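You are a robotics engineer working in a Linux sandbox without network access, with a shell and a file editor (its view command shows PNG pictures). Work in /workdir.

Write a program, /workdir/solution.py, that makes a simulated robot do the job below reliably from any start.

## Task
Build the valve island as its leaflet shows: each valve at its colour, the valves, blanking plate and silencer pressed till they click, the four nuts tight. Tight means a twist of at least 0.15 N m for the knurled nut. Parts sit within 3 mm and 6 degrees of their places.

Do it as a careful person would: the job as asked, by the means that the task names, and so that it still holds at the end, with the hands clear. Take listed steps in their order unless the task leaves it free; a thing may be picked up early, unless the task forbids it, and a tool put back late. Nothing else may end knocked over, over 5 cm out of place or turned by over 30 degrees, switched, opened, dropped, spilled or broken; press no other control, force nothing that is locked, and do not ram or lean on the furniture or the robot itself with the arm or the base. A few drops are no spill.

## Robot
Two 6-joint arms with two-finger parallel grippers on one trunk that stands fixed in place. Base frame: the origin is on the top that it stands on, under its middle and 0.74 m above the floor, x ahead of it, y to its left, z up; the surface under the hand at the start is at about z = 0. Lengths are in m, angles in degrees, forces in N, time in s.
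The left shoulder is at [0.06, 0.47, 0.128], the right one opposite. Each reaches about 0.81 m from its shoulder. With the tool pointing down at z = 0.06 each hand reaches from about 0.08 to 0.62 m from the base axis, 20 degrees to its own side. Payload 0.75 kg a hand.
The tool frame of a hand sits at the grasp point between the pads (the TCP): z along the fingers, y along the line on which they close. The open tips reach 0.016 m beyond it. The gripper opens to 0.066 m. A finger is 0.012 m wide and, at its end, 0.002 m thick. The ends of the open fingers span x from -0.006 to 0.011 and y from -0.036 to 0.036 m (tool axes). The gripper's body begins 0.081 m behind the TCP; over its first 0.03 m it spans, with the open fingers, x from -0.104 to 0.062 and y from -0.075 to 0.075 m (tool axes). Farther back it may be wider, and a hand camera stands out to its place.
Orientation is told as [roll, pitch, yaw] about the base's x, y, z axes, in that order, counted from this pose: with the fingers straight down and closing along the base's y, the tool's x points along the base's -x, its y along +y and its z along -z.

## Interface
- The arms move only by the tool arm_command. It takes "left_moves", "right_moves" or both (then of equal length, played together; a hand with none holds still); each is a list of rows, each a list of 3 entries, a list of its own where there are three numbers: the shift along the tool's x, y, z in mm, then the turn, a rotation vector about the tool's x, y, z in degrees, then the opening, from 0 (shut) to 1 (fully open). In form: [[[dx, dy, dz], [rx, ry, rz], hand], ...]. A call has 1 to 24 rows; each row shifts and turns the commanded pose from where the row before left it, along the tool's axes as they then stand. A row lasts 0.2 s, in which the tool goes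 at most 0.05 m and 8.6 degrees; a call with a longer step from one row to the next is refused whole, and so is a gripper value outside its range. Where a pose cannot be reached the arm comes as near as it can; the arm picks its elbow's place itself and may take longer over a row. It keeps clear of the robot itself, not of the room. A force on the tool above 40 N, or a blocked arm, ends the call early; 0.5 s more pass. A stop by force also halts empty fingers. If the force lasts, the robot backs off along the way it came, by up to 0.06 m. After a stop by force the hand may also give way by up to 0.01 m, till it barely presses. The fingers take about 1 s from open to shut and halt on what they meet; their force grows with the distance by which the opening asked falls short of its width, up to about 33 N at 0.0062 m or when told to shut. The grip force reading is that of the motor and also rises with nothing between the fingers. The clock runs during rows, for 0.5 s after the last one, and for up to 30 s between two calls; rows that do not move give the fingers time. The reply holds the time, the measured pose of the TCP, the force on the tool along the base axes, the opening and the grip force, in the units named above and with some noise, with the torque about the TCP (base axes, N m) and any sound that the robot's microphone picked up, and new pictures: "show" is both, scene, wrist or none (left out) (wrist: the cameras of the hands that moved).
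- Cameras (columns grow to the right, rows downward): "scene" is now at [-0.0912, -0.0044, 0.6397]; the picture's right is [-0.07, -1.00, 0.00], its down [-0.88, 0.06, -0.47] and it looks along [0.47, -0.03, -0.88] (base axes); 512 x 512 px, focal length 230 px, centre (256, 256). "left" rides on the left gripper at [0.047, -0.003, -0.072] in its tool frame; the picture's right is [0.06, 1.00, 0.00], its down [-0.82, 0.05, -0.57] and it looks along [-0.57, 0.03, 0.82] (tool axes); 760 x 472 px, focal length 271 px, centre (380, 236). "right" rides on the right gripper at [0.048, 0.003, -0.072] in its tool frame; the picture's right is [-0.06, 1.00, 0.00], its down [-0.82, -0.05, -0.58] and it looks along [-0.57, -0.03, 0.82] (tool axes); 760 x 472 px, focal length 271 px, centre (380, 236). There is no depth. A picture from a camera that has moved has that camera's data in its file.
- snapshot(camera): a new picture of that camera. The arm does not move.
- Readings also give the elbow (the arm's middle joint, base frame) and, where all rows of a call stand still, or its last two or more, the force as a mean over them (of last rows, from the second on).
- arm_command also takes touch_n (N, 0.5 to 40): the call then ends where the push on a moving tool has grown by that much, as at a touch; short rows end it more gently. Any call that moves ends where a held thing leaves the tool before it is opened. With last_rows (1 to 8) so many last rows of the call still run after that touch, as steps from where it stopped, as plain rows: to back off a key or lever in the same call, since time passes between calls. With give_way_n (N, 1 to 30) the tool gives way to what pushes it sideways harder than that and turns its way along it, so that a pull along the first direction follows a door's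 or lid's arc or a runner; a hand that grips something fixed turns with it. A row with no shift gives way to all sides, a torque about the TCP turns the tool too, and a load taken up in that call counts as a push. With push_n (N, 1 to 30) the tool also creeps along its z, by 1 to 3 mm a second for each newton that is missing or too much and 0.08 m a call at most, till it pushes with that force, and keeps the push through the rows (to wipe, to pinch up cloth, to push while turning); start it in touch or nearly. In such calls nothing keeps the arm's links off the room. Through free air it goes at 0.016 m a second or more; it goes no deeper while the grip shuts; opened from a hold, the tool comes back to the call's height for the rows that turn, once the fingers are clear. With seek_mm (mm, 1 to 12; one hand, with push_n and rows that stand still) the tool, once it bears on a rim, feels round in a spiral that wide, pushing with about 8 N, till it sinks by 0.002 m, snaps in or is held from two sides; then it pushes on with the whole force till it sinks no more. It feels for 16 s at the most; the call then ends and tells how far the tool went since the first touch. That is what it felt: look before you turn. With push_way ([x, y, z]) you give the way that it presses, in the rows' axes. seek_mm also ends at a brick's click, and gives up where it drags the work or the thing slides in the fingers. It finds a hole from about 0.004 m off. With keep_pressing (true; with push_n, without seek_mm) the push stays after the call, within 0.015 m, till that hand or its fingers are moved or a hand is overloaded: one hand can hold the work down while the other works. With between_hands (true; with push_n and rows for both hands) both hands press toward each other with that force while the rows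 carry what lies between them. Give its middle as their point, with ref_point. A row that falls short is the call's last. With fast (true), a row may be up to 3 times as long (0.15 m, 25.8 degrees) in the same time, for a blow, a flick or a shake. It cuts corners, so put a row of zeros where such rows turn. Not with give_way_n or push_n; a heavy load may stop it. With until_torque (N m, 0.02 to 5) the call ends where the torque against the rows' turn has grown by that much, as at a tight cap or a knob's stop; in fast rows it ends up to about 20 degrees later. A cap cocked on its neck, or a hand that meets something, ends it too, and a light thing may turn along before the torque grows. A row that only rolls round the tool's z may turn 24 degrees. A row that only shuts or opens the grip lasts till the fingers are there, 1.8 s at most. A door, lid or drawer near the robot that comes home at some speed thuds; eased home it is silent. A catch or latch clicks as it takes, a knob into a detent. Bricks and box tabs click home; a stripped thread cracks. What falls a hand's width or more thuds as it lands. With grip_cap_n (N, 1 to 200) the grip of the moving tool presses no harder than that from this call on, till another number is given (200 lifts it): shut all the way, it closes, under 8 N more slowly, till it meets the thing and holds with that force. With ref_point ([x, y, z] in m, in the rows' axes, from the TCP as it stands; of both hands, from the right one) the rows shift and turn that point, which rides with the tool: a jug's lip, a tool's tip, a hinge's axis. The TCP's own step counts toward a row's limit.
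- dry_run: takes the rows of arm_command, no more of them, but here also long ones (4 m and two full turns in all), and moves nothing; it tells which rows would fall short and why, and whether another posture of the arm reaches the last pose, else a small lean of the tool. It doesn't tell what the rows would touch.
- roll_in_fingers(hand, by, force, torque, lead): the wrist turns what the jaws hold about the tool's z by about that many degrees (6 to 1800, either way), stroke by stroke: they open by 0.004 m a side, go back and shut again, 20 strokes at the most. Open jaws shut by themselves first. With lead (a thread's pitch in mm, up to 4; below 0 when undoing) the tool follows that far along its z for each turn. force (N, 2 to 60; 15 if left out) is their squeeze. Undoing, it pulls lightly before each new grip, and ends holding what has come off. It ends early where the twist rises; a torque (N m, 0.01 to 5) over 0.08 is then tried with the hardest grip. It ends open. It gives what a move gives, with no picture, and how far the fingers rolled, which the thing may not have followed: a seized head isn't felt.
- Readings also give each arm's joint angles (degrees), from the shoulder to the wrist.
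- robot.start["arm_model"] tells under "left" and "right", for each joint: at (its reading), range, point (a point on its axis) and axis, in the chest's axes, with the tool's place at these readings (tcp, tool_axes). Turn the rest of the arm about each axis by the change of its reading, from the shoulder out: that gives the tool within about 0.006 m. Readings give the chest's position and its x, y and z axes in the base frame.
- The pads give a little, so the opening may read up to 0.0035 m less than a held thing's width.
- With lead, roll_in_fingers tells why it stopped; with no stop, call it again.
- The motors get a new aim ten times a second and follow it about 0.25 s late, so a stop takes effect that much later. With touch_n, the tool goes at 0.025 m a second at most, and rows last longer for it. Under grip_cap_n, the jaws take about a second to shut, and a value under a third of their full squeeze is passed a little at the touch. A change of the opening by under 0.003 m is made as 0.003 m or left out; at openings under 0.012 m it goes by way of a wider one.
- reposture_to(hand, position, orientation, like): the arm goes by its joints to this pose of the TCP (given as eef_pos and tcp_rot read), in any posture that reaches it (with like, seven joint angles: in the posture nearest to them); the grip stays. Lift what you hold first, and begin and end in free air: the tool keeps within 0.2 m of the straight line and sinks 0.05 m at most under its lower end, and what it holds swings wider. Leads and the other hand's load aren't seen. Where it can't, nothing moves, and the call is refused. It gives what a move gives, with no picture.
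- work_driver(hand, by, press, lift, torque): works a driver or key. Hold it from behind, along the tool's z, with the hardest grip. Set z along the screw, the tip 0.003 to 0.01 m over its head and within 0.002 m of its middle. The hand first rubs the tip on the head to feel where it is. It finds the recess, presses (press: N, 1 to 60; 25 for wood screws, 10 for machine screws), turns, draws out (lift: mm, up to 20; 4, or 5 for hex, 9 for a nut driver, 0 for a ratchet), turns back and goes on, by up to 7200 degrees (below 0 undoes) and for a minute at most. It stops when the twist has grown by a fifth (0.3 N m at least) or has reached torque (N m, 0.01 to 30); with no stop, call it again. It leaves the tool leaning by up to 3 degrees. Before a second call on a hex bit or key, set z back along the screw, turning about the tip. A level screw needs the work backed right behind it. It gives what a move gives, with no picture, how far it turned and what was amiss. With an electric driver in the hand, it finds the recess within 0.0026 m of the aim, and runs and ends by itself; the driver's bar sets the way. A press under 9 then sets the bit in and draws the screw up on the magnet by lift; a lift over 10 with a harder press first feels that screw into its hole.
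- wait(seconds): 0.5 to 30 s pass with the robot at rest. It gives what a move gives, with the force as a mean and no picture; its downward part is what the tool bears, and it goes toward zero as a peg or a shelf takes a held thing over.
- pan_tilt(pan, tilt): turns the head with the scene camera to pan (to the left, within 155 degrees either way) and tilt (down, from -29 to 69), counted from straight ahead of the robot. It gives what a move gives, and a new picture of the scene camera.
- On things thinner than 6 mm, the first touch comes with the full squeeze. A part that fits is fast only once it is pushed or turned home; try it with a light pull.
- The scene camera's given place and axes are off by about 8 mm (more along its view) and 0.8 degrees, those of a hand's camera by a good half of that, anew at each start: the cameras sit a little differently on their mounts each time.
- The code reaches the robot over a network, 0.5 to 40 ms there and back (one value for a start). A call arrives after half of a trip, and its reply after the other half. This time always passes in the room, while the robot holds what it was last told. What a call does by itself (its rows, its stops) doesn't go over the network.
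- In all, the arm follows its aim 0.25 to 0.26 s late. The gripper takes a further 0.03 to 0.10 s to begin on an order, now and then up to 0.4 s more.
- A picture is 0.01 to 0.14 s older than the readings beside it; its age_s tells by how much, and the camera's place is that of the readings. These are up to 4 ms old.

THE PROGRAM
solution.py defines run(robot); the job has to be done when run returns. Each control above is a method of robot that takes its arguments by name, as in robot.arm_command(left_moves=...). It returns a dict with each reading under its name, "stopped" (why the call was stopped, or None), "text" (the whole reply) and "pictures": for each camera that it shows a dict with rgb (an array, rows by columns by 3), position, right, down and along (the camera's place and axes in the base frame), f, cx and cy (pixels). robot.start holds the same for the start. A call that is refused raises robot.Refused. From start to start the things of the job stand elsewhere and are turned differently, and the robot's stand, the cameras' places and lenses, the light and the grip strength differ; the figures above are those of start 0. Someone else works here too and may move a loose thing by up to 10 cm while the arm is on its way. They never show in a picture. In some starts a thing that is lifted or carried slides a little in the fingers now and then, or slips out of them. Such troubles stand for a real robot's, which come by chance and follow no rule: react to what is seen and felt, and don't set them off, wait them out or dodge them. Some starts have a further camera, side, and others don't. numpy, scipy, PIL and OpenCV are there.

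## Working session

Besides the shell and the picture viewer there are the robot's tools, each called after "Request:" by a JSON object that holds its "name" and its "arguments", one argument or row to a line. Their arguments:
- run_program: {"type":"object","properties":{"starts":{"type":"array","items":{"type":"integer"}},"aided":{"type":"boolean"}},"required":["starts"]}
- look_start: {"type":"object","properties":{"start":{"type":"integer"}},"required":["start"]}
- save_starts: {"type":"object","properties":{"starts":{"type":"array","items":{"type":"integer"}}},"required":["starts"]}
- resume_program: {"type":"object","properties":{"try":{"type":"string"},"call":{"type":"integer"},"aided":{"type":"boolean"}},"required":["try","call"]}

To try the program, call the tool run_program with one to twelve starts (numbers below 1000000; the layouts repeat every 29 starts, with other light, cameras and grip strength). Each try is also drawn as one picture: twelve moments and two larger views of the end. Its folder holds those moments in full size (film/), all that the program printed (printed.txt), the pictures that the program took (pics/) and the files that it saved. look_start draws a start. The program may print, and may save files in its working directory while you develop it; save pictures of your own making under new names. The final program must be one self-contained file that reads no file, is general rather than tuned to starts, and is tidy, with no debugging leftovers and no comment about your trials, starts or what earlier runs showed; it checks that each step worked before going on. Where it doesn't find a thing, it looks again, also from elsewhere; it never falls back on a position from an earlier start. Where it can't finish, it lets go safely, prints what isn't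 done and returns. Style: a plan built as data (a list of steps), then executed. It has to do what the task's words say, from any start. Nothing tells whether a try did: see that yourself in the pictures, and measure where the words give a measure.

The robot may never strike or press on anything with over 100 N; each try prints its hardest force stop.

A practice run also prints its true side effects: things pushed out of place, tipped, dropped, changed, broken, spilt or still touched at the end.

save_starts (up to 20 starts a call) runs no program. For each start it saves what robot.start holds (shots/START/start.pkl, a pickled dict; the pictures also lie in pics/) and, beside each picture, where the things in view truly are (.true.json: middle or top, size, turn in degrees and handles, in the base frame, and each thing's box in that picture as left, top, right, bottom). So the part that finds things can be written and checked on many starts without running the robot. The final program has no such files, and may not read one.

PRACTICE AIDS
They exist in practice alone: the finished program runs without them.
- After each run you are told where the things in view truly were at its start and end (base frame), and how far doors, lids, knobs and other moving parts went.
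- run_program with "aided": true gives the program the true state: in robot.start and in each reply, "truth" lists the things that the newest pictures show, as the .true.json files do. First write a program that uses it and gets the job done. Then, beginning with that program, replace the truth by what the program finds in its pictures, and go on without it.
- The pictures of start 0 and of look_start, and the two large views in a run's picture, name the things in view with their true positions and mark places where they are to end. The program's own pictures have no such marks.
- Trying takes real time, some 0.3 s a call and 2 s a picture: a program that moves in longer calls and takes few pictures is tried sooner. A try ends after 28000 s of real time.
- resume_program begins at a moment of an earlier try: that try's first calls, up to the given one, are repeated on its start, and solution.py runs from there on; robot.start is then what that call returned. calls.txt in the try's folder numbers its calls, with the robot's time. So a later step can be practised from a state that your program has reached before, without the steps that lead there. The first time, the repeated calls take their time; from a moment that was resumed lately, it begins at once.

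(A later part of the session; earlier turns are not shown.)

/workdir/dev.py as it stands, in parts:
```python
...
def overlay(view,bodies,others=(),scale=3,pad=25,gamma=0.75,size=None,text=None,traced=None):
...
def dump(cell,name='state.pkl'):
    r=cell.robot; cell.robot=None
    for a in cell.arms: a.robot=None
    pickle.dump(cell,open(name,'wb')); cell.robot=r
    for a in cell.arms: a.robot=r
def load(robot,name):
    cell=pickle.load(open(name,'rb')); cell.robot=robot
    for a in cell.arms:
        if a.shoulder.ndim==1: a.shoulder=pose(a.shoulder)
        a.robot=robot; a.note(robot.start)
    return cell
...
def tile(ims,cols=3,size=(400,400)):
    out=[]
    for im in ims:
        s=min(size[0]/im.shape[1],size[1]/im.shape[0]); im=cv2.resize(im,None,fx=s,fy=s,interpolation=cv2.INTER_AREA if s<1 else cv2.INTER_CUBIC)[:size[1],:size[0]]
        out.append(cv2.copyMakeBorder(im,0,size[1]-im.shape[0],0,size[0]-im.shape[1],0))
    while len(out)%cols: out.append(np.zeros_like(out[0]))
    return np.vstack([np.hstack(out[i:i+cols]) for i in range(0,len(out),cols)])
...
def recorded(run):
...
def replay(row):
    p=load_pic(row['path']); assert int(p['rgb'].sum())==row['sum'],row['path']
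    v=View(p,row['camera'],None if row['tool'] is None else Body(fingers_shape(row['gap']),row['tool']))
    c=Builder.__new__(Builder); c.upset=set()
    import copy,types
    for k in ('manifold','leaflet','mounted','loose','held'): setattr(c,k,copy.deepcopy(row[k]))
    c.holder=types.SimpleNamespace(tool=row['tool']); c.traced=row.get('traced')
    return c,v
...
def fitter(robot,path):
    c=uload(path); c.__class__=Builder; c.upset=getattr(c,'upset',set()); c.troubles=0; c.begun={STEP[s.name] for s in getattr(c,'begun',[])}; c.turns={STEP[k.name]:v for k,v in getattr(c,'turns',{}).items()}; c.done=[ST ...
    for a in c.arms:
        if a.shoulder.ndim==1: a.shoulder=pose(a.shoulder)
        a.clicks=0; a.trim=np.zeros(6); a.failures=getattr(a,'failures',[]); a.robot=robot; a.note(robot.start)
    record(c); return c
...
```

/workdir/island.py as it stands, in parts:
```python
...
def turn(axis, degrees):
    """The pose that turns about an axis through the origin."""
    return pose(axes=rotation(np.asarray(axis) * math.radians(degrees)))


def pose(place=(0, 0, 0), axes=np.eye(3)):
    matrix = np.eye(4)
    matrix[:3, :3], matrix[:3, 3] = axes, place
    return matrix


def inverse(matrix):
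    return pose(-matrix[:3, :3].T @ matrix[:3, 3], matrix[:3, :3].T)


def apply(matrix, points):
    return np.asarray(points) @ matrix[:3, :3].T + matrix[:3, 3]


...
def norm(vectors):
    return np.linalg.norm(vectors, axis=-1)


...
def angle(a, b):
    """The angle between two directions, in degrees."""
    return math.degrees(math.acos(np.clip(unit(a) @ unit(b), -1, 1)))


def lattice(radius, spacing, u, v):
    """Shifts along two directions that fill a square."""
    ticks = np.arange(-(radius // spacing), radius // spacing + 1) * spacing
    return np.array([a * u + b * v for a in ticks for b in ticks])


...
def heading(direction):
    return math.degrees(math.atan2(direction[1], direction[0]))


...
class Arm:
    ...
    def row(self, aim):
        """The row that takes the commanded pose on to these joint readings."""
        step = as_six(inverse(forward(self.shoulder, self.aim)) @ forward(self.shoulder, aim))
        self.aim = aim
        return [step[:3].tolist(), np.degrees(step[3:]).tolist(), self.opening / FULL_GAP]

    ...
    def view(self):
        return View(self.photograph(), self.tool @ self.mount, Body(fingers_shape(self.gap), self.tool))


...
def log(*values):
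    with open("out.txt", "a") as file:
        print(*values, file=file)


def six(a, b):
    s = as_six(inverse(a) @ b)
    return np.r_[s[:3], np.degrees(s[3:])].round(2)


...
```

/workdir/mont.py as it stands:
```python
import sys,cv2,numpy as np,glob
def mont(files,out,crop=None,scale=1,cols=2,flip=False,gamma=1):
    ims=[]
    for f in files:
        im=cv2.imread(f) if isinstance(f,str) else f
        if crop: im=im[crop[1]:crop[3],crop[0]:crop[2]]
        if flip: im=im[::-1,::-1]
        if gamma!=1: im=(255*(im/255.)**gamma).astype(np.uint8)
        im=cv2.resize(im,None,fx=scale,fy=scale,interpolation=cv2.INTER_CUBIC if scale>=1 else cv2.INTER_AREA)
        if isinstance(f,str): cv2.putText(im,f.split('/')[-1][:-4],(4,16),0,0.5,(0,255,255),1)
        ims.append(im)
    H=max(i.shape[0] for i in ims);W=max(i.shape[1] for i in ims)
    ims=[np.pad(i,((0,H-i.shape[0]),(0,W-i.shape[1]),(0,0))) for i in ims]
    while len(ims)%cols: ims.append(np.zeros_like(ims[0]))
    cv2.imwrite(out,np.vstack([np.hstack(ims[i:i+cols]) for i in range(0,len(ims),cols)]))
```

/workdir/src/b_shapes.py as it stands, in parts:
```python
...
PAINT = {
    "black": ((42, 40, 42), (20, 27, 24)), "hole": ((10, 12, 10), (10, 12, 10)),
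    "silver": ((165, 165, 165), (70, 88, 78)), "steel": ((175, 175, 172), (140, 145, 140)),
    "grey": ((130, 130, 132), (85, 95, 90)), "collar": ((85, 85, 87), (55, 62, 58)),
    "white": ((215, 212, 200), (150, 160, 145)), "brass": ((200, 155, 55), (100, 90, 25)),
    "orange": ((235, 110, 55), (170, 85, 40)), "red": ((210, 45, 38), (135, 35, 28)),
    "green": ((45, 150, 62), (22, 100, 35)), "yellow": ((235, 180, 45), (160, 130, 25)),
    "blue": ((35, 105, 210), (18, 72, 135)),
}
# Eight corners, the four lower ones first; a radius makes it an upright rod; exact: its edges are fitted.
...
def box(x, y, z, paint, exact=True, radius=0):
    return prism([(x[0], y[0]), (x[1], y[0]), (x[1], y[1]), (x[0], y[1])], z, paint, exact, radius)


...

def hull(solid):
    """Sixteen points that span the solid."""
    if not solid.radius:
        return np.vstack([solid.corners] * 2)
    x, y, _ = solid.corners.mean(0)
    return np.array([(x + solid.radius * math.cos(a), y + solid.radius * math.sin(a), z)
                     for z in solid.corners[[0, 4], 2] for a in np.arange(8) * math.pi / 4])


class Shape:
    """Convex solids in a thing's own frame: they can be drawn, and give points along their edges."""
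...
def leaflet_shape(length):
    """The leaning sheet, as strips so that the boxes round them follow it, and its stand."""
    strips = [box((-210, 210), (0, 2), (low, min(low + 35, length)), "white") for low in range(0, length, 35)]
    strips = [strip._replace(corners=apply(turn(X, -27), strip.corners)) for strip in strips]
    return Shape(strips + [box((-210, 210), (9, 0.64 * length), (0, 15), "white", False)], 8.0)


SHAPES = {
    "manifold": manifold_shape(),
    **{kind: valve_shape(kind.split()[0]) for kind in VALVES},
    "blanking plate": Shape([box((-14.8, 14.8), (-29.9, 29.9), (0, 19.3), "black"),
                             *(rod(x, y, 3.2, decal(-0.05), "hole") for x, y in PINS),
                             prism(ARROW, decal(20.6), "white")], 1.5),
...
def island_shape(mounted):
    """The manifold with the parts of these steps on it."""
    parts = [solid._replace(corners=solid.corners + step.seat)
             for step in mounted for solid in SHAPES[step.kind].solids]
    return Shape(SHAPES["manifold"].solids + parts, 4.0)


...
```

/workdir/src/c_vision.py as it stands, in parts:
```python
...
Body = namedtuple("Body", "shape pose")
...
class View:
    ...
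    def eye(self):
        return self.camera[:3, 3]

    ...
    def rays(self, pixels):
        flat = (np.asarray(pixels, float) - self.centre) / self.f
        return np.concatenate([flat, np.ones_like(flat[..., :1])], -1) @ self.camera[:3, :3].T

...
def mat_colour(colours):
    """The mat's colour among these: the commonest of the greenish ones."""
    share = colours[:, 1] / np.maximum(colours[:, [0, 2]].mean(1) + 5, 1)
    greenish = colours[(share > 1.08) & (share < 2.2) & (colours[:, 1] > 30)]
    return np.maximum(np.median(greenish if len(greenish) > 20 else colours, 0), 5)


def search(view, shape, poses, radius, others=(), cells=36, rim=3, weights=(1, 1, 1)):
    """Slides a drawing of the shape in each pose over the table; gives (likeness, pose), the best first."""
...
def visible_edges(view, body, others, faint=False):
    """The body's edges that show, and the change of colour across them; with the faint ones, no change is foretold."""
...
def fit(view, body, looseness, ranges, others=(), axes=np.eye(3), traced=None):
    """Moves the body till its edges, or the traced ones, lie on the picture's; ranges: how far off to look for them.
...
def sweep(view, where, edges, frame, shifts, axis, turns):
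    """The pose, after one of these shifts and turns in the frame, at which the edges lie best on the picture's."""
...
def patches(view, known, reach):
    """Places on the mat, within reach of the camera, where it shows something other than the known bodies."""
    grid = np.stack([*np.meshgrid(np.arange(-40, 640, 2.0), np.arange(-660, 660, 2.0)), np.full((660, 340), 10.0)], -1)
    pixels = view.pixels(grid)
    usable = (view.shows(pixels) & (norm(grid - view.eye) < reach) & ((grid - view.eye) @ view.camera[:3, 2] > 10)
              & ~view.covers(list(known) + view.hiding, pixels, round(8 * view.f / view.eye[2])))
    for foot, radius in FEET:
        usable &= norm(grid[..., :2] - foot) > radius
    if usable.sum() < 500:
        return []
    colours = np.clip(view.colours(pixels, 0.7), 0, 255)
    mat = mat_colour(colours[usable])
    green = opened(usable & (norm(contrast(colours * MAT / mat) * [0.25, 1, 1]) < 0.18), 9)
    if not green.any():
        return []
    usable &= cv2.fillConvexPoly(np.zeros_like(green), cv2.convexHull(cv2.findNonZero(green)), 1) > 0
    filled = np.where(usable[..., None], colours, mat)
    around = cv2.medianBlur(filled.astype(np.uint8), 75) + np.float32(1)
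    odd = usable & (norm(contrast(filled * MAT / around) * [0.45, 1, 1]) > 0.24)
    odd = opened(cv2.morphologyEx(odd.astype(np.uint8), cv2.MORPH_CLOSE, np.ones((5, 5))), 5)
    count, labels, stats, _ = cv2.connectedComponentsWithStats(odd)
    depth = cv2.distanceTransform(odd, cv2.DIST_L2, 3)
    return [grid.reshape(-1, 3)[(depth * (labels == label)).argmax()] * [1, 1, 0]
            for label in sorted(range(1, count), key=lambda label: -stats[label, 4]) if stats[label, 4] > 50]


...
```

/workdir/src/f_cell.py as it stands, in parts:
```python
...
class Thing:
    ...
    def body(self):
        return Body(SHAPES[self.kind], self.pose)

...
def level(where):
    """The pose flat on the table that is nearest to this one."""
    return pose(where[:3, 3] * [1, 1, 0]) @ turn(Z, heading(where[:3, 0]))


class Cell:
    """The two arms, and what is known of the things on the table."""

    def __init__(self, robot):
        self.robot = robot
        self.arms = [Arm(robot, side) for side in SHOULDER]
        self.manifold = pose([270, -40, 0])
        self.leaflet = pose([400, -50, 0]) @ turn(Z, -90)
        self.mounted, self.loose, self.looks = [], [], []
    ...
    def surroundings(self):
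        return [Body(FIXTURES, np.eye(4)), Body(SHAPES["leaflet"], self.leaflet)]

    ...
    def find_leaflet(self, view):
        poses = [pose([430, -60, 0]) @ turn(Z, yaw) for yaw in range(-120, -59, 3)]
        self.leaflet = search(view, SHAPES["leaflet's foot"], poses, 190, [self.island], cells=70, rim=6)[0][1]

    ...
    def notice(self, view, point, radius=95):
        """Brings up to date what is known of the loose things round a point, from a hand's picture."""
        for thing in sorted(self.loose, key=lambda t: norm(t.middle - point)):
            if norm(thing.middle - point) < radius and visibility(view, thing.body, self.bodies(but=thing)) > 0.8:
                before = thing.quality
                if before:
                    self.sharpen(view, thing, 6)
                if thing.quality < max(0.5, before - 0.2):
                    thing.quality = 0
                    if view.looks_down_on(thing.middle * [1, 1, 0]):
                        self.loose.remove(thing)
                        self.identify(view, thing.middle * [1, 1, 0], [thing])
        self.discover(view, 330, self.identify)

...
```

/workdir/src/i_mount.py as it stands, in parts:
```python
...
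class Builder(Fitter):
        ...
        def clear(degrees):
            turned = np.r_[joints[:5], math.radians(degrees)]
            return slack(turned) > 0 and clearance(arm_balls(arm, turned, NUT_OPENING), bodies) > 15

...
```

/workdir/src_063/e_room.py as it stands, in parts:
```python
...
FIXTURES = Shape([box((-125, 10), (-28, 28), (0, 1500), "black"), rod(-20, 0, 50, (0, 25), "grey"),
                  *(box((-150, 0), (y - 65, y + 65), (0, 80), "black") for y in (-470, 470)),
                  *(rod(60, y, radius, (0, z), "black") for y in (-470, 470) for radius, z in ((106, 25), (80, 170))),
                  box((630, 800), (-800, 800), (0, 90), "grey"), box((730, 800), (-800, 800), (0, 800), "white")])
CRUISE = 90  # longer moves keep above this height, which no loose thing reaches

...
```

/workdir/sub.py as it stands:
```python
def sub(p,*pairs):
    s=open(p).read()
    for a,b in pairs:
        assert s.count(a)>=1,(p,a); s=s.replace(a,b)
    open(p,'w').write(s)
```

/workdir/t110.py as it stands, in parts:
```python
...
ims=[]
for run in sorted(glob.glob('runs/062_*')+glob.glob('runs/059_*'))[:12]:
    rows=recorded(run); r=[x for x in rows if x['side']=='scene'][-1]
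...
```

```bash
cd /workdir && cat > t111.py <<'E'
from dev import *
out=[]
for run in sorted(glob.glob('runs/062_*')+glob.glob('runs/059_*')+glob.glob('runs/058_*')+glob.glob('runs/056_*')+glob.glob('runs/051_*')):
    rows=recorded(run)
    for i,r in enumerate(rows):
        if r['side']!='left' or i<22: continue
        p=np.array([650,420,30.]); eye=r['camera'][:3,3]
        if norm(eye-p)<420 and angle(p-eye,r['camera'][:3,2])<38 and eye[2]>140: out.append((round(norm(eye-p)),run,i,r['gap']))
out.sort(); print(len(out),out[:30]); pickle.dump(out,open('cartonviews.pkl','wb'))
ims=[]
seen={}
for d,run,i,g in out:
    if seen.get(run,0)>=2 or len(ims)>=9: continue
    seen[run]=seen.get(run,0)+1
    c,v=replay(recorded(run)[i]); im=np.ascontiguousarray(v.rgb[...,::-1]); cv2.putText(im,f'{run[5:]} {i}',(5,20),0,.7,(0,255,255),2); ims.append(im)
cv2.imwrite('v/a.png',tile(ims,3,(640,398)))
E
python t111.py
```

```text
29 [(211, 'runs/062_start107', 106, 66.10000000000001), (223, 'runs/058_start92', 169, 65.5), (230, 'runs/058_start96', 163, 65.8), (230, 'runs/059_start101', 132, 65.60000000000001), (258, 'runs/058_start97', 105, 66.10000000000001), (273, 'runs/051_start66', 160, 65.8), (273, 'runs/058_start94', 108, 65.60000000000001), (288, 'runs/058_start93', 113, 66.0), (290, 'runs/051_start75', 108, 66.0), (294, 'runs/058_start96', 142, 65.8), (296, 'runs/059_start104', 106, 66.0), (302, 'runs/056_start88', 162, 66.10000000000001), (315, 'runs/056_start86', 114, 66.10000000000001), (318, 'runs/058_start92', 118, 66.10000000000001), (321, 'runs/058_start97', 106, 66.10000000000001), (324, 'runs/058_start92', 119, 66.10000000000001), (326, 'runs/059_start102', 105, 66.0), (330, 'runs/058_start93', 112, 66.0), (355, 'runs/051_start74', 76, 65.69999999999999), (358, 'runs/062_start113',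 106, 66.10000000000001), (368, 'runs/058_start94', 109, 65.60000000000001), (391, 'runs/062_start111', 38, 66.0), (402, 'runs/058_start92', 46, 66.10000000000001), (402, 'runs/059_start101', 46, 65.60000000000001), (406, 'runs/062_start107', 22, 66.10000000000001), (413, 'runs/056_start81', 108, 65.69999999999999), (415, 'runs/059_start102', 27, 65.60000000000001), (417, 'runs/062_start107', 103, 66.10000000000001), (420, 'runs/051_start75', 109, 66.0)]
```

View /workdir/v/a.png

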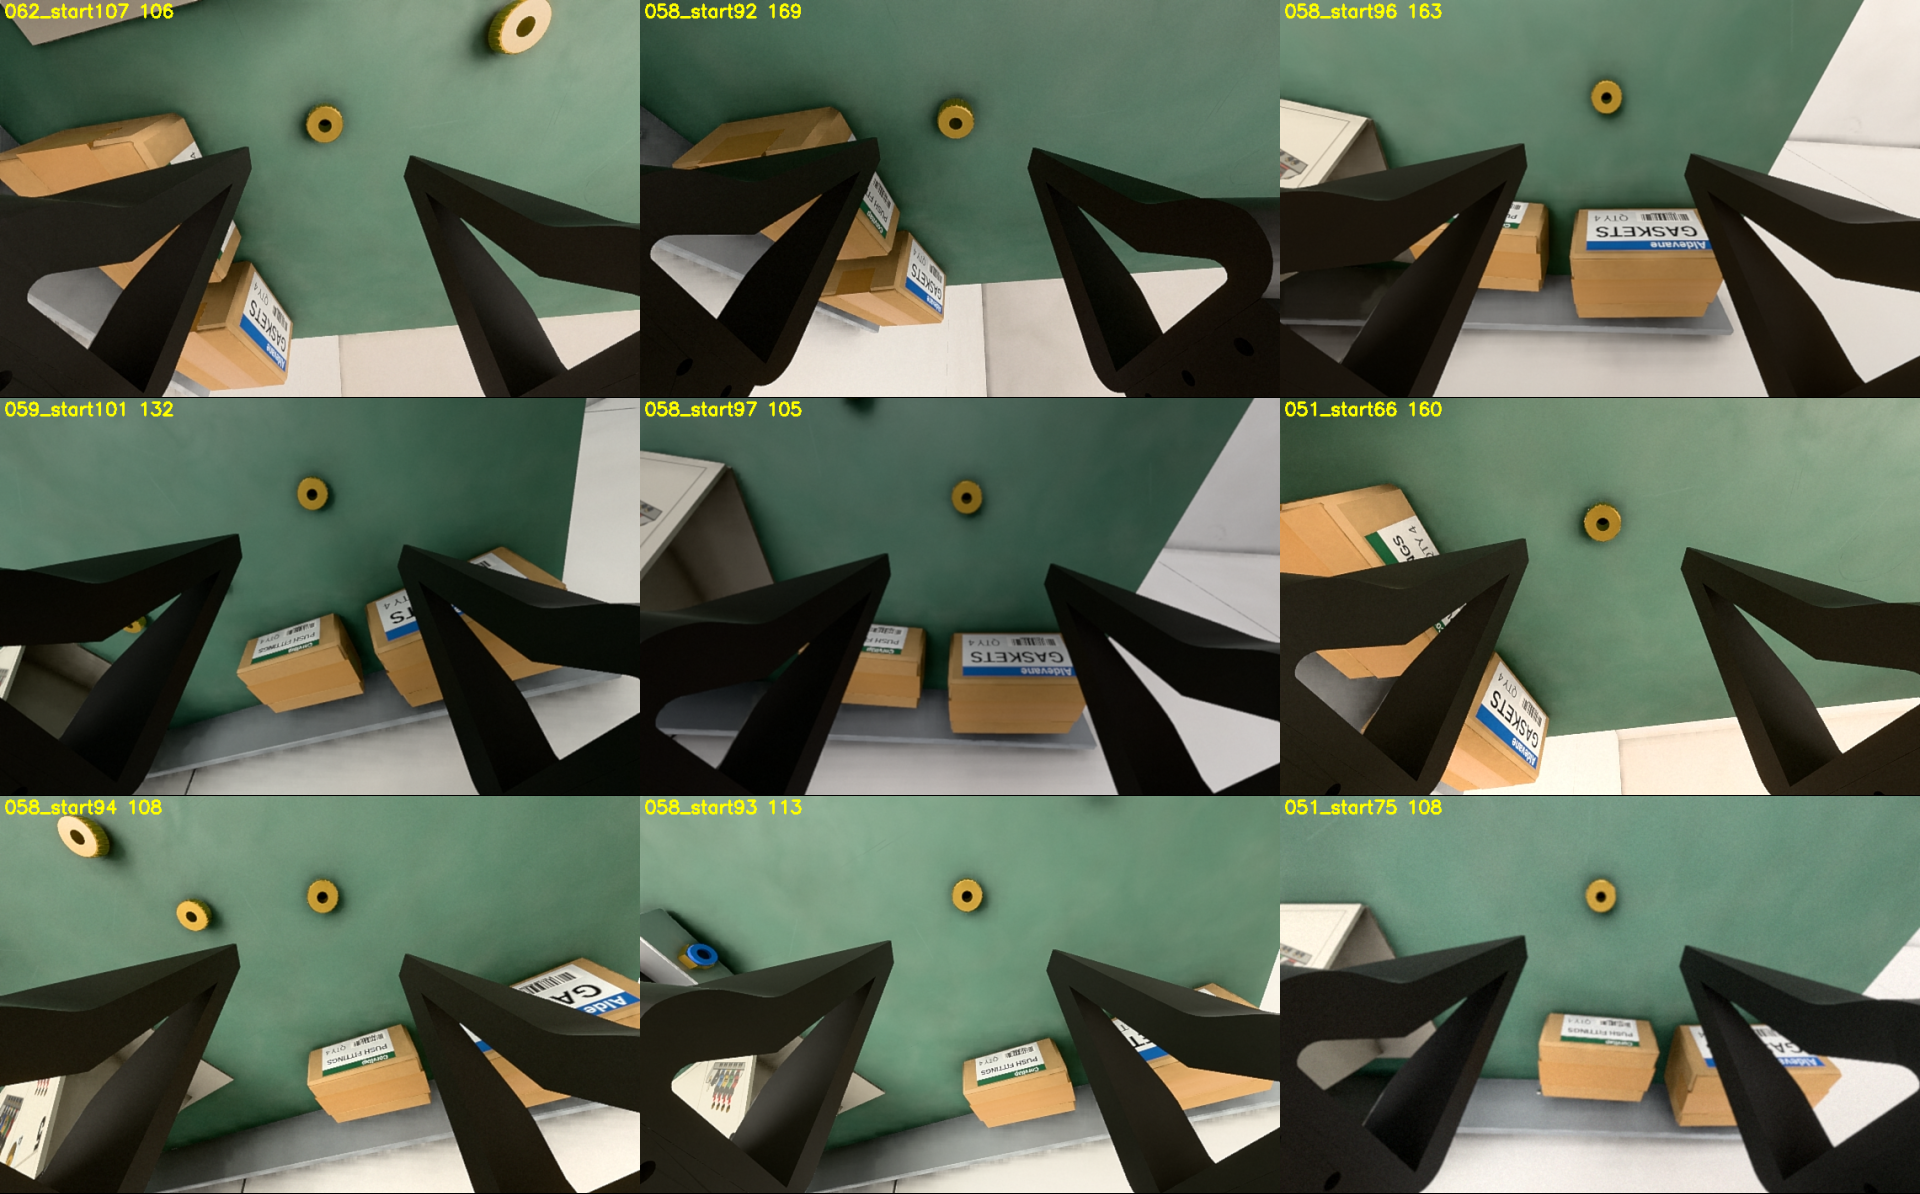

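```bash
cd /workdir && cat > t112.py <<'E'
from dev import *
def onz(v,px,z): r=v.rays(np.array([px],float))[0]; return v.eye+r*(z-v.eye[2])/r[2]
def above(v,px,foot):
    r=v.rays(np.array([px],float))[0]; t=((foot-v.eye)[:2]@r[:2])/(r[:2]@r[:2]); return v.eye+r*t
c,v=replay(recorded('runs/058_start96')[163])
a=onz(v,(351.5,248),0); t=above(v,(344,300),a); print('A',a,t,onz(v,(354,376),t[2]),onz(v,(505,375),t[2]))
b=onz(v,(313.5,242),0); t=above(v,(307.6,275.5),b); print('B',b,t,onz(v,(310,345.6),t[2]))
c,v=replay(recorded('runs/051_start75')[108])
b=onz(v,(317,259),0); b2=onz(v,(440.6,259),0); t=above(v,(306,294.5),b); t2=above(v,(449,297),b2); print('B',b,b2,t,t2,onz(v,(311,356),t[2]),onz(v,(430,360),t[2]))
a=onz(v,(471.5,273),0); t=above(v,(496,328),a); print('A',a,t,onz(v,(665,325),t[2]),onz(v,(472.6,391),t[2]))
r=onz(v,(250,335),0); print('rail',r,above(v,(250,398),r))
for p in ((380,275),(380,340),(540,370),(430,205)): print(v.rgb[p[1],p[0]])
print(mat_colour(v.rgb[::8,::8].reshape(-1,3)+0.))
E
python t112.py
```

```text
A [649.6  366.28   0.  ] [649.57 366.06  62.46] [753.61 374.16  62.46] [743.44 516.22  62.46]
B [644.87 332.05   0.  ] [646.05 335.79  42.36] [738.33 329.97  42.36]
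B [591.   320.98   0.  ] [583.46 439.53   0.  ] [590.9  320.67  45.65] [584.18 437.76  47.67] [680.47 317.47  45.65] [679.84 438.64  45.65]
A [599.43 473.75   0.  ] [598.63 475.11  65.05] [586.33 607.12  65.05] [700.38 482.75  65.05]
rail [716.48 231.47   0.  ] [725.61 255.67  67.11]
[230 230 226]
[211 155  94]
[23 21 16]
[103 136 116]
[108. 144. 123.]
```

```bash
cd /workdir && cat > t113.py <<'E'
from dev import *
PAINT['card']=((165,118,68),(125,92,50))
def mk(d,w,h): return Shape([box((0,d),(-w/2,w/2),(0,h),'card'),box((-.2,0),(-.42*w,.42*w),(.1*h,.85*h),'white',False)],4.0)
A,B=mk(100,140,65),mk(91,119,46)
both=Shape([s._replace(corners=s.corners+[0,y,0]) for sh,y in((A,87),(B,-76)) for s in sh.solids],4.0)
views=pickle.load(open('cartonviews.pkl','rb'))[:21]; ims=[]
for d,run,i,g in views:
    rows=recorded(run); c,v=replay(rows[i]); c,s=replay([r for r in rows if r['side']=='scene'][1]) if 0 else replay([x for x in rows if x['side']=='scene'][-1])
    l,w=search(s,both,[pose([610,400,0])@turn(Z,y) for y in(-4,0,4,8)],130,[Body(SHAPES['leaflet'],c.leaflet)],cells=60)[0]
    res=[]
    for sh,y in((A,87),(B,-76)):
        p=w@pose([0,y,0]); l2,p=search(v,sh,[p@turn(Z,a) for a in(-6,-3,0,3,6)],25,cells=60)[0]
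        f=fit(v,Body(sh,p),[8,8,.1,.1,.1,3],(6,4,3,2)); res.append(f)
    print(run[5:],i,round(l,2),w[:2,3].round(),round(heading(w[:3,0])),[(round(f.quality,2),f.count,(inverse(w)@f.pose)[:2,3].round(),round(heading(f.pose[:3,0]),1)) for f in res],(inverse(res[1].pose)@res[0].pose)[:2,3].round())
    ims.append(overlay(v,[Body(A,res[0].pose),Body(B,res[1].pose)],size=(480,300)))
cv2.imwrite('v/a.png',tile(ims[:16],4,(480,300)))
E
python t113.py | sed 's/np.float64//g; s/array//g'
```

```text
062_start107 106 0.82 [647. 453.] -4 [((0.44), 58, ([-9., 94.]), 4.0), ((0.79), 53, ([ -0., -76.]), -3.2)] [ -6. 171.]
058_start92 169 0.83 [642. 458.] -4 [((0.4), 57, ([  5., 104.]), 2.4), ((0.48), 31, ([  0., -69.]), 0.3)] [ 18. 171.]
058_start96 163 0.81 [647. 353.] -4 [((0.62), 92, ([-8., 83.]), 3.9), ((0.4), 28, ([ -2., -86.]), -3.7)] [ -5. 168.]
059_start101 132 0.87 [657. 363.] -4 [((0.58), 50, ([-14.,  75.]), 3.6), ((0.31), 44, ([ -7., -96.]), -3.9)] [ -7. 171.]
058_start97 105 0.84 [652. 405.] 0 [((0.6), 96, ([-3., 82.]), 3.4), ((0.59), 48, ([-12., -80.]), -3.1)] [  1. 163.]
051_start66 160 0.76 [647. 353.] 0 [((0.49), 47, ([  6., 107.]), 6.1), ((0.86), 43, ([ -5., -73.]), -2.3)] [  4. 180.]
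058_start94 108 0.82 [647. 363.] 0 [((0.89), 25, ([ 2., 86.]), 5.1), ((0.41), 53, ([  2., -74.]), -4.3)] [-12. 160.]
058_start93 113 0.81 [652. 453.] -4 [((0.15), 10, ([-11.,  57.]), -10.5), ((0.45), 58, ([  1., -79.]), -3.3)] [-10. 136.]
051_start75 108 0.82 [594. 458.] 0 [((0.36), 26, ([ 19., 108.]), -8.9), ((0.54), 68, ([ -3., -77.]), -2.5)] [ 14. 186.]
058_start96 142 0.81 [647. 353.] -4 [((0.04), 3, ([13., 61.]), -11.2), ((0.59), 80, ([ -1., -76.]), -2.2)] [ 19. 136.]
059_start104 106 0.79 [599. 447.] 4 [((0.42), 31, ([ 20., 110.]), -3.0), ((0.43), 55, ([ -1., -68.]), -4.6)] [ -6. 179.]
056_start88 162 0.79 [647. 353.] -4 [((0.47), 89, ([-6., 86.]), 3.7), ((0.51), 36, ([  2., -77.]), 0.1)] [  4. 164.]
056_start86 114 0.8 [636. 347.] -4 [((0.03), 3, ([-28.,  58.]), -10.2), ((0.57), 79, ([ 14., -71.]), -3.3)] [-41. 130.]
058_start92 118 0.83 [642. 458.] -4 [((0.74), 164, ([ 7., 83.]), 3.0), ((0.49), 57, ([  9., -81.]), -0.7)] [  8. 164.]
058_start97 106 0.84 [652. 405.] 0 [((0.66), 84, ([-1., 83.]), 4.9), ((0.47), 62, ([-10., -78.]), -2.7)] [  2. 161.]
058_start92 119 0.83 [642. 458.] -4 [(0.0, 0, ([29., 61.]), -10.0), ((0.72), 63, ([  6., -77.]), -2.3)] [ 28. 137.]
059_start102 105 0.81 [652. 453.] -4 [((0.6), 111, ([-9., 78.]), 3.2), ((0.49), 55, ([ -3., -85.]), -2.7)] [ -2. 164.]
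058_start93 112 0.81 [652. 453.] -4 [((0.42), 93, ([-6., 82.]), 3.7), ((0.32), 22, ([  3., -86.]), -2.0)] [ -3. 168.]
051_start74 76 0.8 [599. 353.] -4 [((0.46), 85, ([13., 86.]), 4.3), ((0.54), 55, ([ 14., -77.]), -2.7)] [  2. 164.]
062_start113 106 0.81 [642. 337.] 0 [((0.03), 3, ([-30.,  61.]), -6.3), ((0.44), 71, ([  4., -68.]), -2.3)] [-39. 127.]
058_start94 109 0.82 [647. 363.] 0 [((0.34), 64, ([21., 84.]), 3.1), ((0.79), 60, ([ 10., -78.]), -3.5)] [  2. 163.]
```

View /workdir/v/a.png

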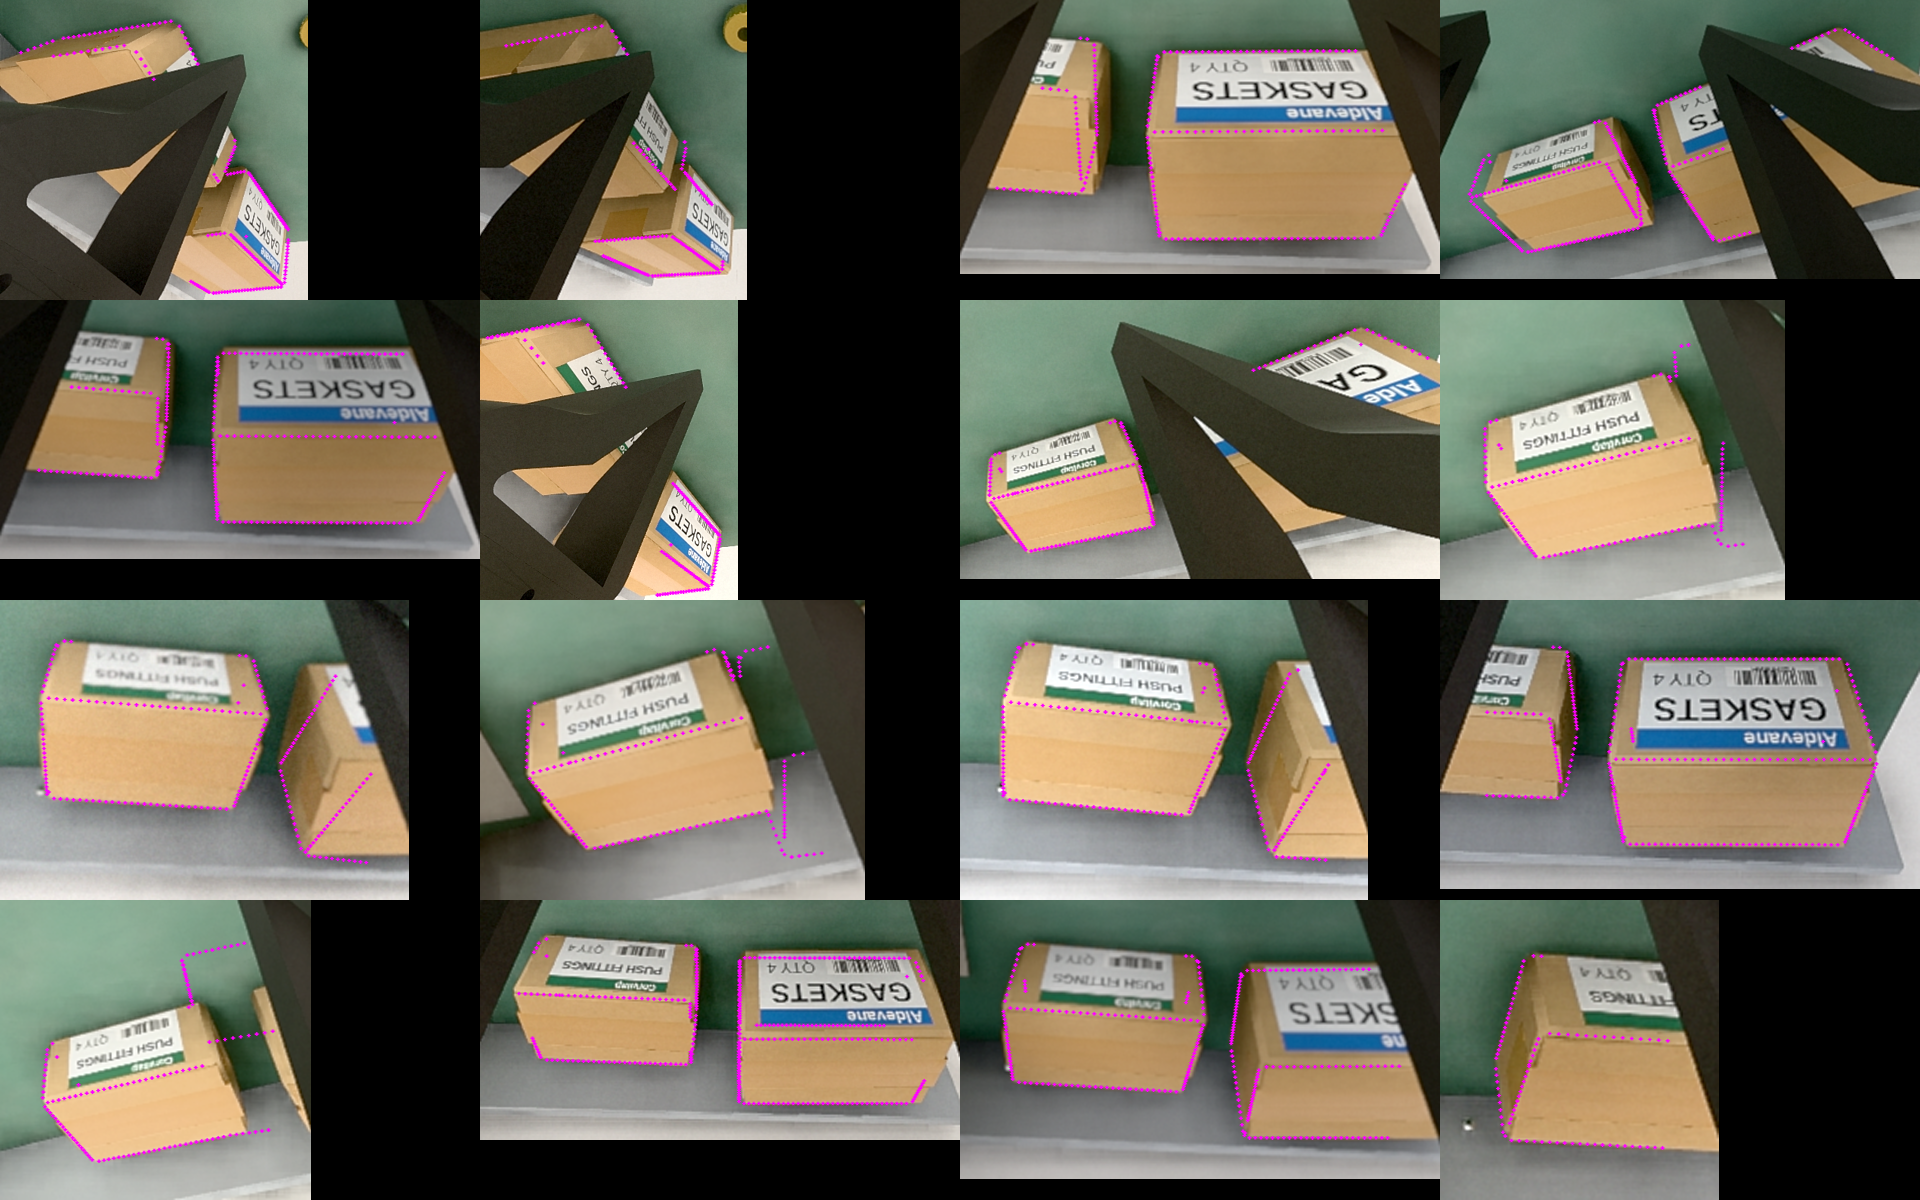

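```bash
cd /workdir && grep -n "leaflet\|FIXTURES" src/*.py dev.py t90.py | cut -c1-170; cat t90.py
```

```text
src/b_shapes.py:160:def leaflet_shape(length):
src/b_shapes.py:181:    "leaflet": leaflet_shape(297), "leaflet's foot": leaflet_shape(70),
src/e_room.py:3:FIXTURES = Shape([box((-125, 10), (-28, 28), (0, 1500), "black"), rod(-20, 0, 50, (0, 25), "grey"),
src/f_cell.py:61:        self.leaflet = pose([400, -50, 0]) @ turn(Z, -90)
src/f_cell.py:75:        return [Body(FIXTURES, np.eye(4)), Body(SHAPES["leaflet"], self.leaflet)]
src/f_cell.py:126:    def find_leaflet(self, view):
src/f_cell.py:128:        self.leaflet = search(view, SHAPES["leaflet's foot"], poses, 190, [self.island], cells=70, rim=6)[0][1]
src/i_mount.py:348:        self.find_leaflet(view)
src/i_mount.py:352:        self.find_leaflet(view)
src/j_run.py:5:# stage: the leaflet's number for the step; seat: the part's place on the manifold; depth: how far above it the part
dev.py:78:    def state(): return dict(manifold=c.manifold,leaflet=c.leaflet,mounted=list(c.mounted),loose=[copy.copy(t) for t in c.loose],held=copy.copy(c.held),traced=g
dev.py:99:    for k in ('manifold','leaflet','mounted','loose','held'): setattr(c,k,copy.deepcopy(row[k]))
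t90.py:8:    c.loose=[]; c.mounted=[]; L=truth(n); c.leaflet=pose([520,0,0])@turn(Z,-90)
t90.py:12:        if 'leaflet' in t['name']: c.leaflet=pose(p)@turn(Z,t['yaw'])@pose([0,-70,0])
from t85 import *
import glob,json
def truth(n):
    f=[f for f in glob.glob('shots/*/pics/*scene.true.json') if int(f.split('/')[1])%29==n][0]
    j=json.load(open(f)); return j if isinstance(j,list) else j.get('things') or j.get('truth')
KIND={'solenoid coil':'coil','knurled nut':'nut','silencer holder':'holder'}
def layout(c,n,rng,jitter):
    c.loose=[]; c.mounted=[]; L=truth(n); c.leaflet=pose([520,0,0])@turn(Z,-90)
    for t in L:
        p=np.array(t['centre'])*1000*[1,1,0]
        if t['name']=='valve manifold': c.manifold=pose(p)@turn(Z,t['yaw']+rng.uniform(-1,1)*jitter); c.manifold=c.manifold@pose([5,3,0])
        if 'leaflet' in t['name']: c.leaflet=pose(p)@turn(Z,t['yaw'])@pose([0,-70,0])
    for t in L:
        k=KIND.get(t['name'],t['name'])
        if k not in UPS: continue
        p=np.array(t['centre'])*1000
        for i in range(200):
            up=UPS[k][0][0] if k not in VALVES or p[2]>30 else X*rng.choice([-1,1])
            q=p*[1,1,0]+np.r_[rng.uniform(-1,1,2)*jitter*(1+i/30),0]*(k!='holder')
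            th=Thing(k,pose(q)@turn(Z,rng.uniform(0,360))@resting(k,up),1); P=apply(th.pose,th.body.shape.corners)
            foot=min(norm(q[:2]-f) for f,_ in FEET[1:])
            if clearance(np.c_[P,np.zeros(len(P))],c.bodies(),np.inf)>6 and foot>(163 if k in VALVES else 143): break
        c.loose.append(th)
def play(c):
    notes=[]; moves=0
    for step in PLAN:
        for i in range(6):
            try: thing,way=c.next_move(step)
            except Trouble as e: notes.append(f'{step.name}: {e}'); break
            if not way: notes.append(f'{step.name}: NONE {[t.middle.round()[:2].tolist() for t in c.loose if t.kind==step.kind]}'); break
            moves+=1
            g=[float(gap_to_feet(way.arm,w@way.grip.pose)) for w in (way.start,way.stop) if w is not None]
            if min(g)<6: notes.append(f'{step.name}: gap {min(g):.0f} at {thing.middle.round()[:2]} cost {way.cost:.0f}')
            if way.stop is None: c.loose.remove(thing); break
            thing.pose=way.stop
        else: notes.append(step.name+': LOOP')
        c.mounted.append(step)
    return moves,notes
if __name__=='__main__':
    c=state('054_start78',22)
    for seed in range(int(sys.argv[1]),int(sys.argv[2])):
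        layout(c,seed%29,np.random.default_rng(seed),20); t0=time.time(); print(seed,*play(c),'%.0fs'%(time.time()-t0),flush=True)
```

```bash
cd /workdir && cp -r src src_064a && python - <<'E'
from sub import sub
sub('src/b_shapes.py',('''    "blue": ((35, 105, 210), (18, 72, 135)),
''','''    "blue": ((35, 105, 210), (18, 72, 135)), "card": ((155, 118, 70), (125, 97, 55)),
'''),('''def hull(solid):''','''def moved(solids, where):
    return [solid._replace(corners=apply(where, solid.corners)) for solid in solids]


def hull(solid):'''),('''    strips = [strip._replace(corners=apply(turn(X, -27), strip.corners)) for strip in strips]
    return Shape(strips + [box((-210, 210), (9, 0.64 * length), (0, 15), "white", False)], 8.0)
''','''    return Shape(moved(strips, turn(X, -27)) + [box((-210, 210), (9, 0.64 * length), (0, 15), "white", False)], 8.0)


def cartons_shape():
    """The two labelled cartons at the back of the bench, likewise as strips."""
    solids = []
    for front, yaw, (depth, width, height) in ((0, -76, 0), -3, (91, 121, 47)), ((10, 87.5, 0), 4, (100, 140, 65)):
        ticks = np.linspace(-width / 2, width / 2, 5)
        strips = [box((0, depth), span, (0, height), "card") for span in zip(ticks, ticks[1:])]
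        label = box((-0.1, 0), (-0.38 * width, 0.38 * width), (0.1 * height, 0.7 * height), "white", False)
        solids += moved([*strips, label], pose(front) @ turn(Z, yaw))
    return Shape(solids, 4.0)
'''),('''"leaflet's foot": leaflet_shape(70),
''','''"leaflet's foot": leaflet_shape(70), "cartons": cartons_shape(),
    "wall": Shape([box((125, 300), (-1300, 500), (0, 800), "white")], 100.0),  # in the cartons' frame
'''),('''    parts = [solid._replace(corners=solid.corners + step.seat)
             for step in mounted for solid in SHAPES[step.kind].solids]
''','''    parts = [solid for step in mounted for solid in moved(SHAPES[step.kind].solids, pose(step.seat))]
'''))
sub('src/e_room.py',('''for radius, z in ((106, 25), (80, 170))),
                  box((630, 800), (-800, 800), (0, 90), "grey"), box((730, 800), (-800, 800), (0, 800), "white")])
''','''for radius, z in ((106, 25), (80, 170)))])
'''))
sub('src/f_cell.py',('''        self.leaflet = pose([400, -50, 0]) @ turn(Z, -90)
''','''        self.leaflet, self.cartons = pose([400, -50, 0]) @ turn(Z, -90), pose([600, 400, 0])
'''),('''        return [Body(FIXTURES, np.eye(4)), Body(SHAPES["leaflet"], self.leaflet)]
''','''        return [Body(FIXTURES, np.eye(4)), Body(SHAPES["wall"], self.cartons), Body(SHAPES["cartons"], self.cartons),
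                Body(SHAPES["leaflet"], self.leaflet)]
'''),('''    def find_leaflet(self, view):
''','''    def find_surroundings(self, view):
'''),('''190, [self.island], cells=70, rim=6)[0][1]
''','''190, [self.island], cells=70, rim=6)[0][1]
        others = [self.island, Body(SHAPES["leaflet"], self.leaflet)]
        self.cartons = search(view, SHAPES["cartons"], [pose([600, 400, 0])], 130, others, cells=80)[0][1]
'''),('''        """Brings up to date what is known of the loose things round a point, from a hand's picture."""
''','''        """Brings up to date what is known of the loose things round a point, from a hand's picture."""
        if self.upset:
            self.leaflet = refitted(view, Body(SHAPES["leaflet"], self.leaflet), [self.island])
            self.cartons = refitted(view, Body(SHAPES["cartons"], self.cartons), self.surroundings()[-1:])
'''),('''class Cell:''','''def refitted(view, body, others):
    """The pose of a big thing that parts may have rolled against, put right if a near picture shows enough of it."""
    edges = visible_edges(view, body, others)
    if (norm(apply(body.pose, edges.points) - view.eye) < 300).sum() < 25:
        return body.pose
    rough = sweep(view, body.pose, edges, body.pose, lattice(18, 1.5, X, Y), Z, [0])
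    seen = fit(view, Body(body.shape, rough), [3, 3, 0.1, 0.1, 0.1, 1], (4, 3, 2), others)
    log("   refitted", len(body.shape.solids), round(seen.quality, 2), seen.count, six(body.pose, seen.pose))
    return level(seen.pose) if seen.quality > 0.45 else body.pose


class Cell:'''))
s=open('src/i_mount.py').read().replace('self.find_leaflet(','self.find_surroundings('); open('src/i_mount.py','w').write(s)
sub('src/c_vision.py',('np.arange(-40, 640, 2.0), np.arange(-660, 660, 2.0)), np.full((660, 340), 10.0)]','np.arange(-40, 780, 2.0), np.arange(-680, 680, 2.0)), np.full((680, 410), 10.0)]'))
sub('dev.py',("leaflet=c.leaflet,","leaflet=c.leaflet,cartons=c.cartons,"),("    c.holder=types","    c.cartons=row.get('cartons',pose([650,400,0])); c.holder=types"),("c.troubles=0; c.begun","c.troubles=0; c.cartons=getattr(c,'cartons',pose([650,400,0])); c.begun"))
E
sh build.sh; cat > t114.py <<'E'
from dev import *
LOG=[]; I.log=lambda *a: LOG.append(a)
views=pickle.load(open('cartonviews.pkl','rb')); ims=[]
for run in sorted({x[1] for x in views}):
    rows=recorded(run); c,s=replay([x for x in rows if x['side']=='scene'][1]); c.find_surroundings(s); w=c.cartons
    line=[]
    for i,r in enumerate(rows):
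        if r['side']!='left' or i<22 or r['held'] is not None or norm(r['camera'][:3,3]-w[:3,3])>330: continue
        c,v=replay(r); LOG.clear(); b=Body(SHAPES['cartons'],w); p=refitted(v,b,c.surroundings()[-1:])
        if LOG: line.append(f"{i}: {LOG[0][2]} {LOG[0][3]} {LOG[0][4][[0,1,5]].round(0)}"); ims.append(overlay(v,[Body(b.shape,p)],size=(380,240),text=f'{run[-7:]} {i} {LOG[0][2]}'))
    print(run[5:],w[:2,3].round(),' | '.join(line))
cv2.imwrite('v/a.png',tile(ims[:30],5,(380,240)))
E
time python t114.py
```

```text
051_start66 [642. 342.] 105: 0.48 42 [-7. 16.  1.] | 106: 0.53 42 [ 2. 15. -0.] | 160: 0.44 51 [-13.   5.  -0.]
051_start74 [583. 362.] 76: 0.45 117 [ 16. -12.  -0.] | 81: 0.47 58 [20. -8. -1.]
051_start75 [600. 471.] 28: 0.74 52 [ -7. -12.   0.] | 108: 0.45 89 [-12. -15.   1.] | 144: 0.65 24 [ -9. -12.   0.]
056_start81 [667. 350.] 107: 0.49 45 [-17.   8.  -1.]
056_start86 [621. 337.] 112: 0.57 40 [18. 15.  1.] | 114: 0.64 89 [23. 17.  0.] | 131: 0.47 7 [16. 15.  0.] | 147: 0.62 16 [19.  1.  0.]
056_start88 [642. 362.] 162: 0.54 126 [ -3. -11.   0.]
058_start92 [646. 471.] 168: 0.44 31 [ -7. -14.   0.] | 169: 0.34 72 [-15. -11.   0.] | 170: 0.6 82 [-12.  -6.   0.]
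058_start93 [663. 463.] 
058_start94 [650. 371.] 108: 0.52 74 [-1. -7. -1.] | 111: 0.83 24 [-3.  0.  1.]
058_start96 [663. 346.] 142: 0.37 50 [-20.   6.   0.] | 163: 0.25 54 [-11.   2.   0.]
058_start97 [667. 404.] 105: 0.24 60 [-13.  -4.  -0.]
059_start101 [650. 383.] 132: 0.29 63 [-10. -17.   1.] | 133: 0.28 11 [-2. 19.  0.] | 166: 0.22 24 [ -4. -18.   0.] | 167: 0.23 12 [-6.  2.  0.]
059_start102 [658. 463.] 
059_start104 [592. 442.] 106: 0.41 83 [ 4. 14.  2.] | 157: 0.66 23 [10. 16. -1.]
062_start107 [650. 450.] 106: 0.44 77 [-16.   4.  -1.] | 107: 0.93 53 [-15.   5.  -0.]
062_start111 [675. 529.] 
062_start113 [629. 346.] 141: 0.63 19 [19.  5. -0.]
real	0m10.608s
user	0m9.578s
sys	0m0.521s
```

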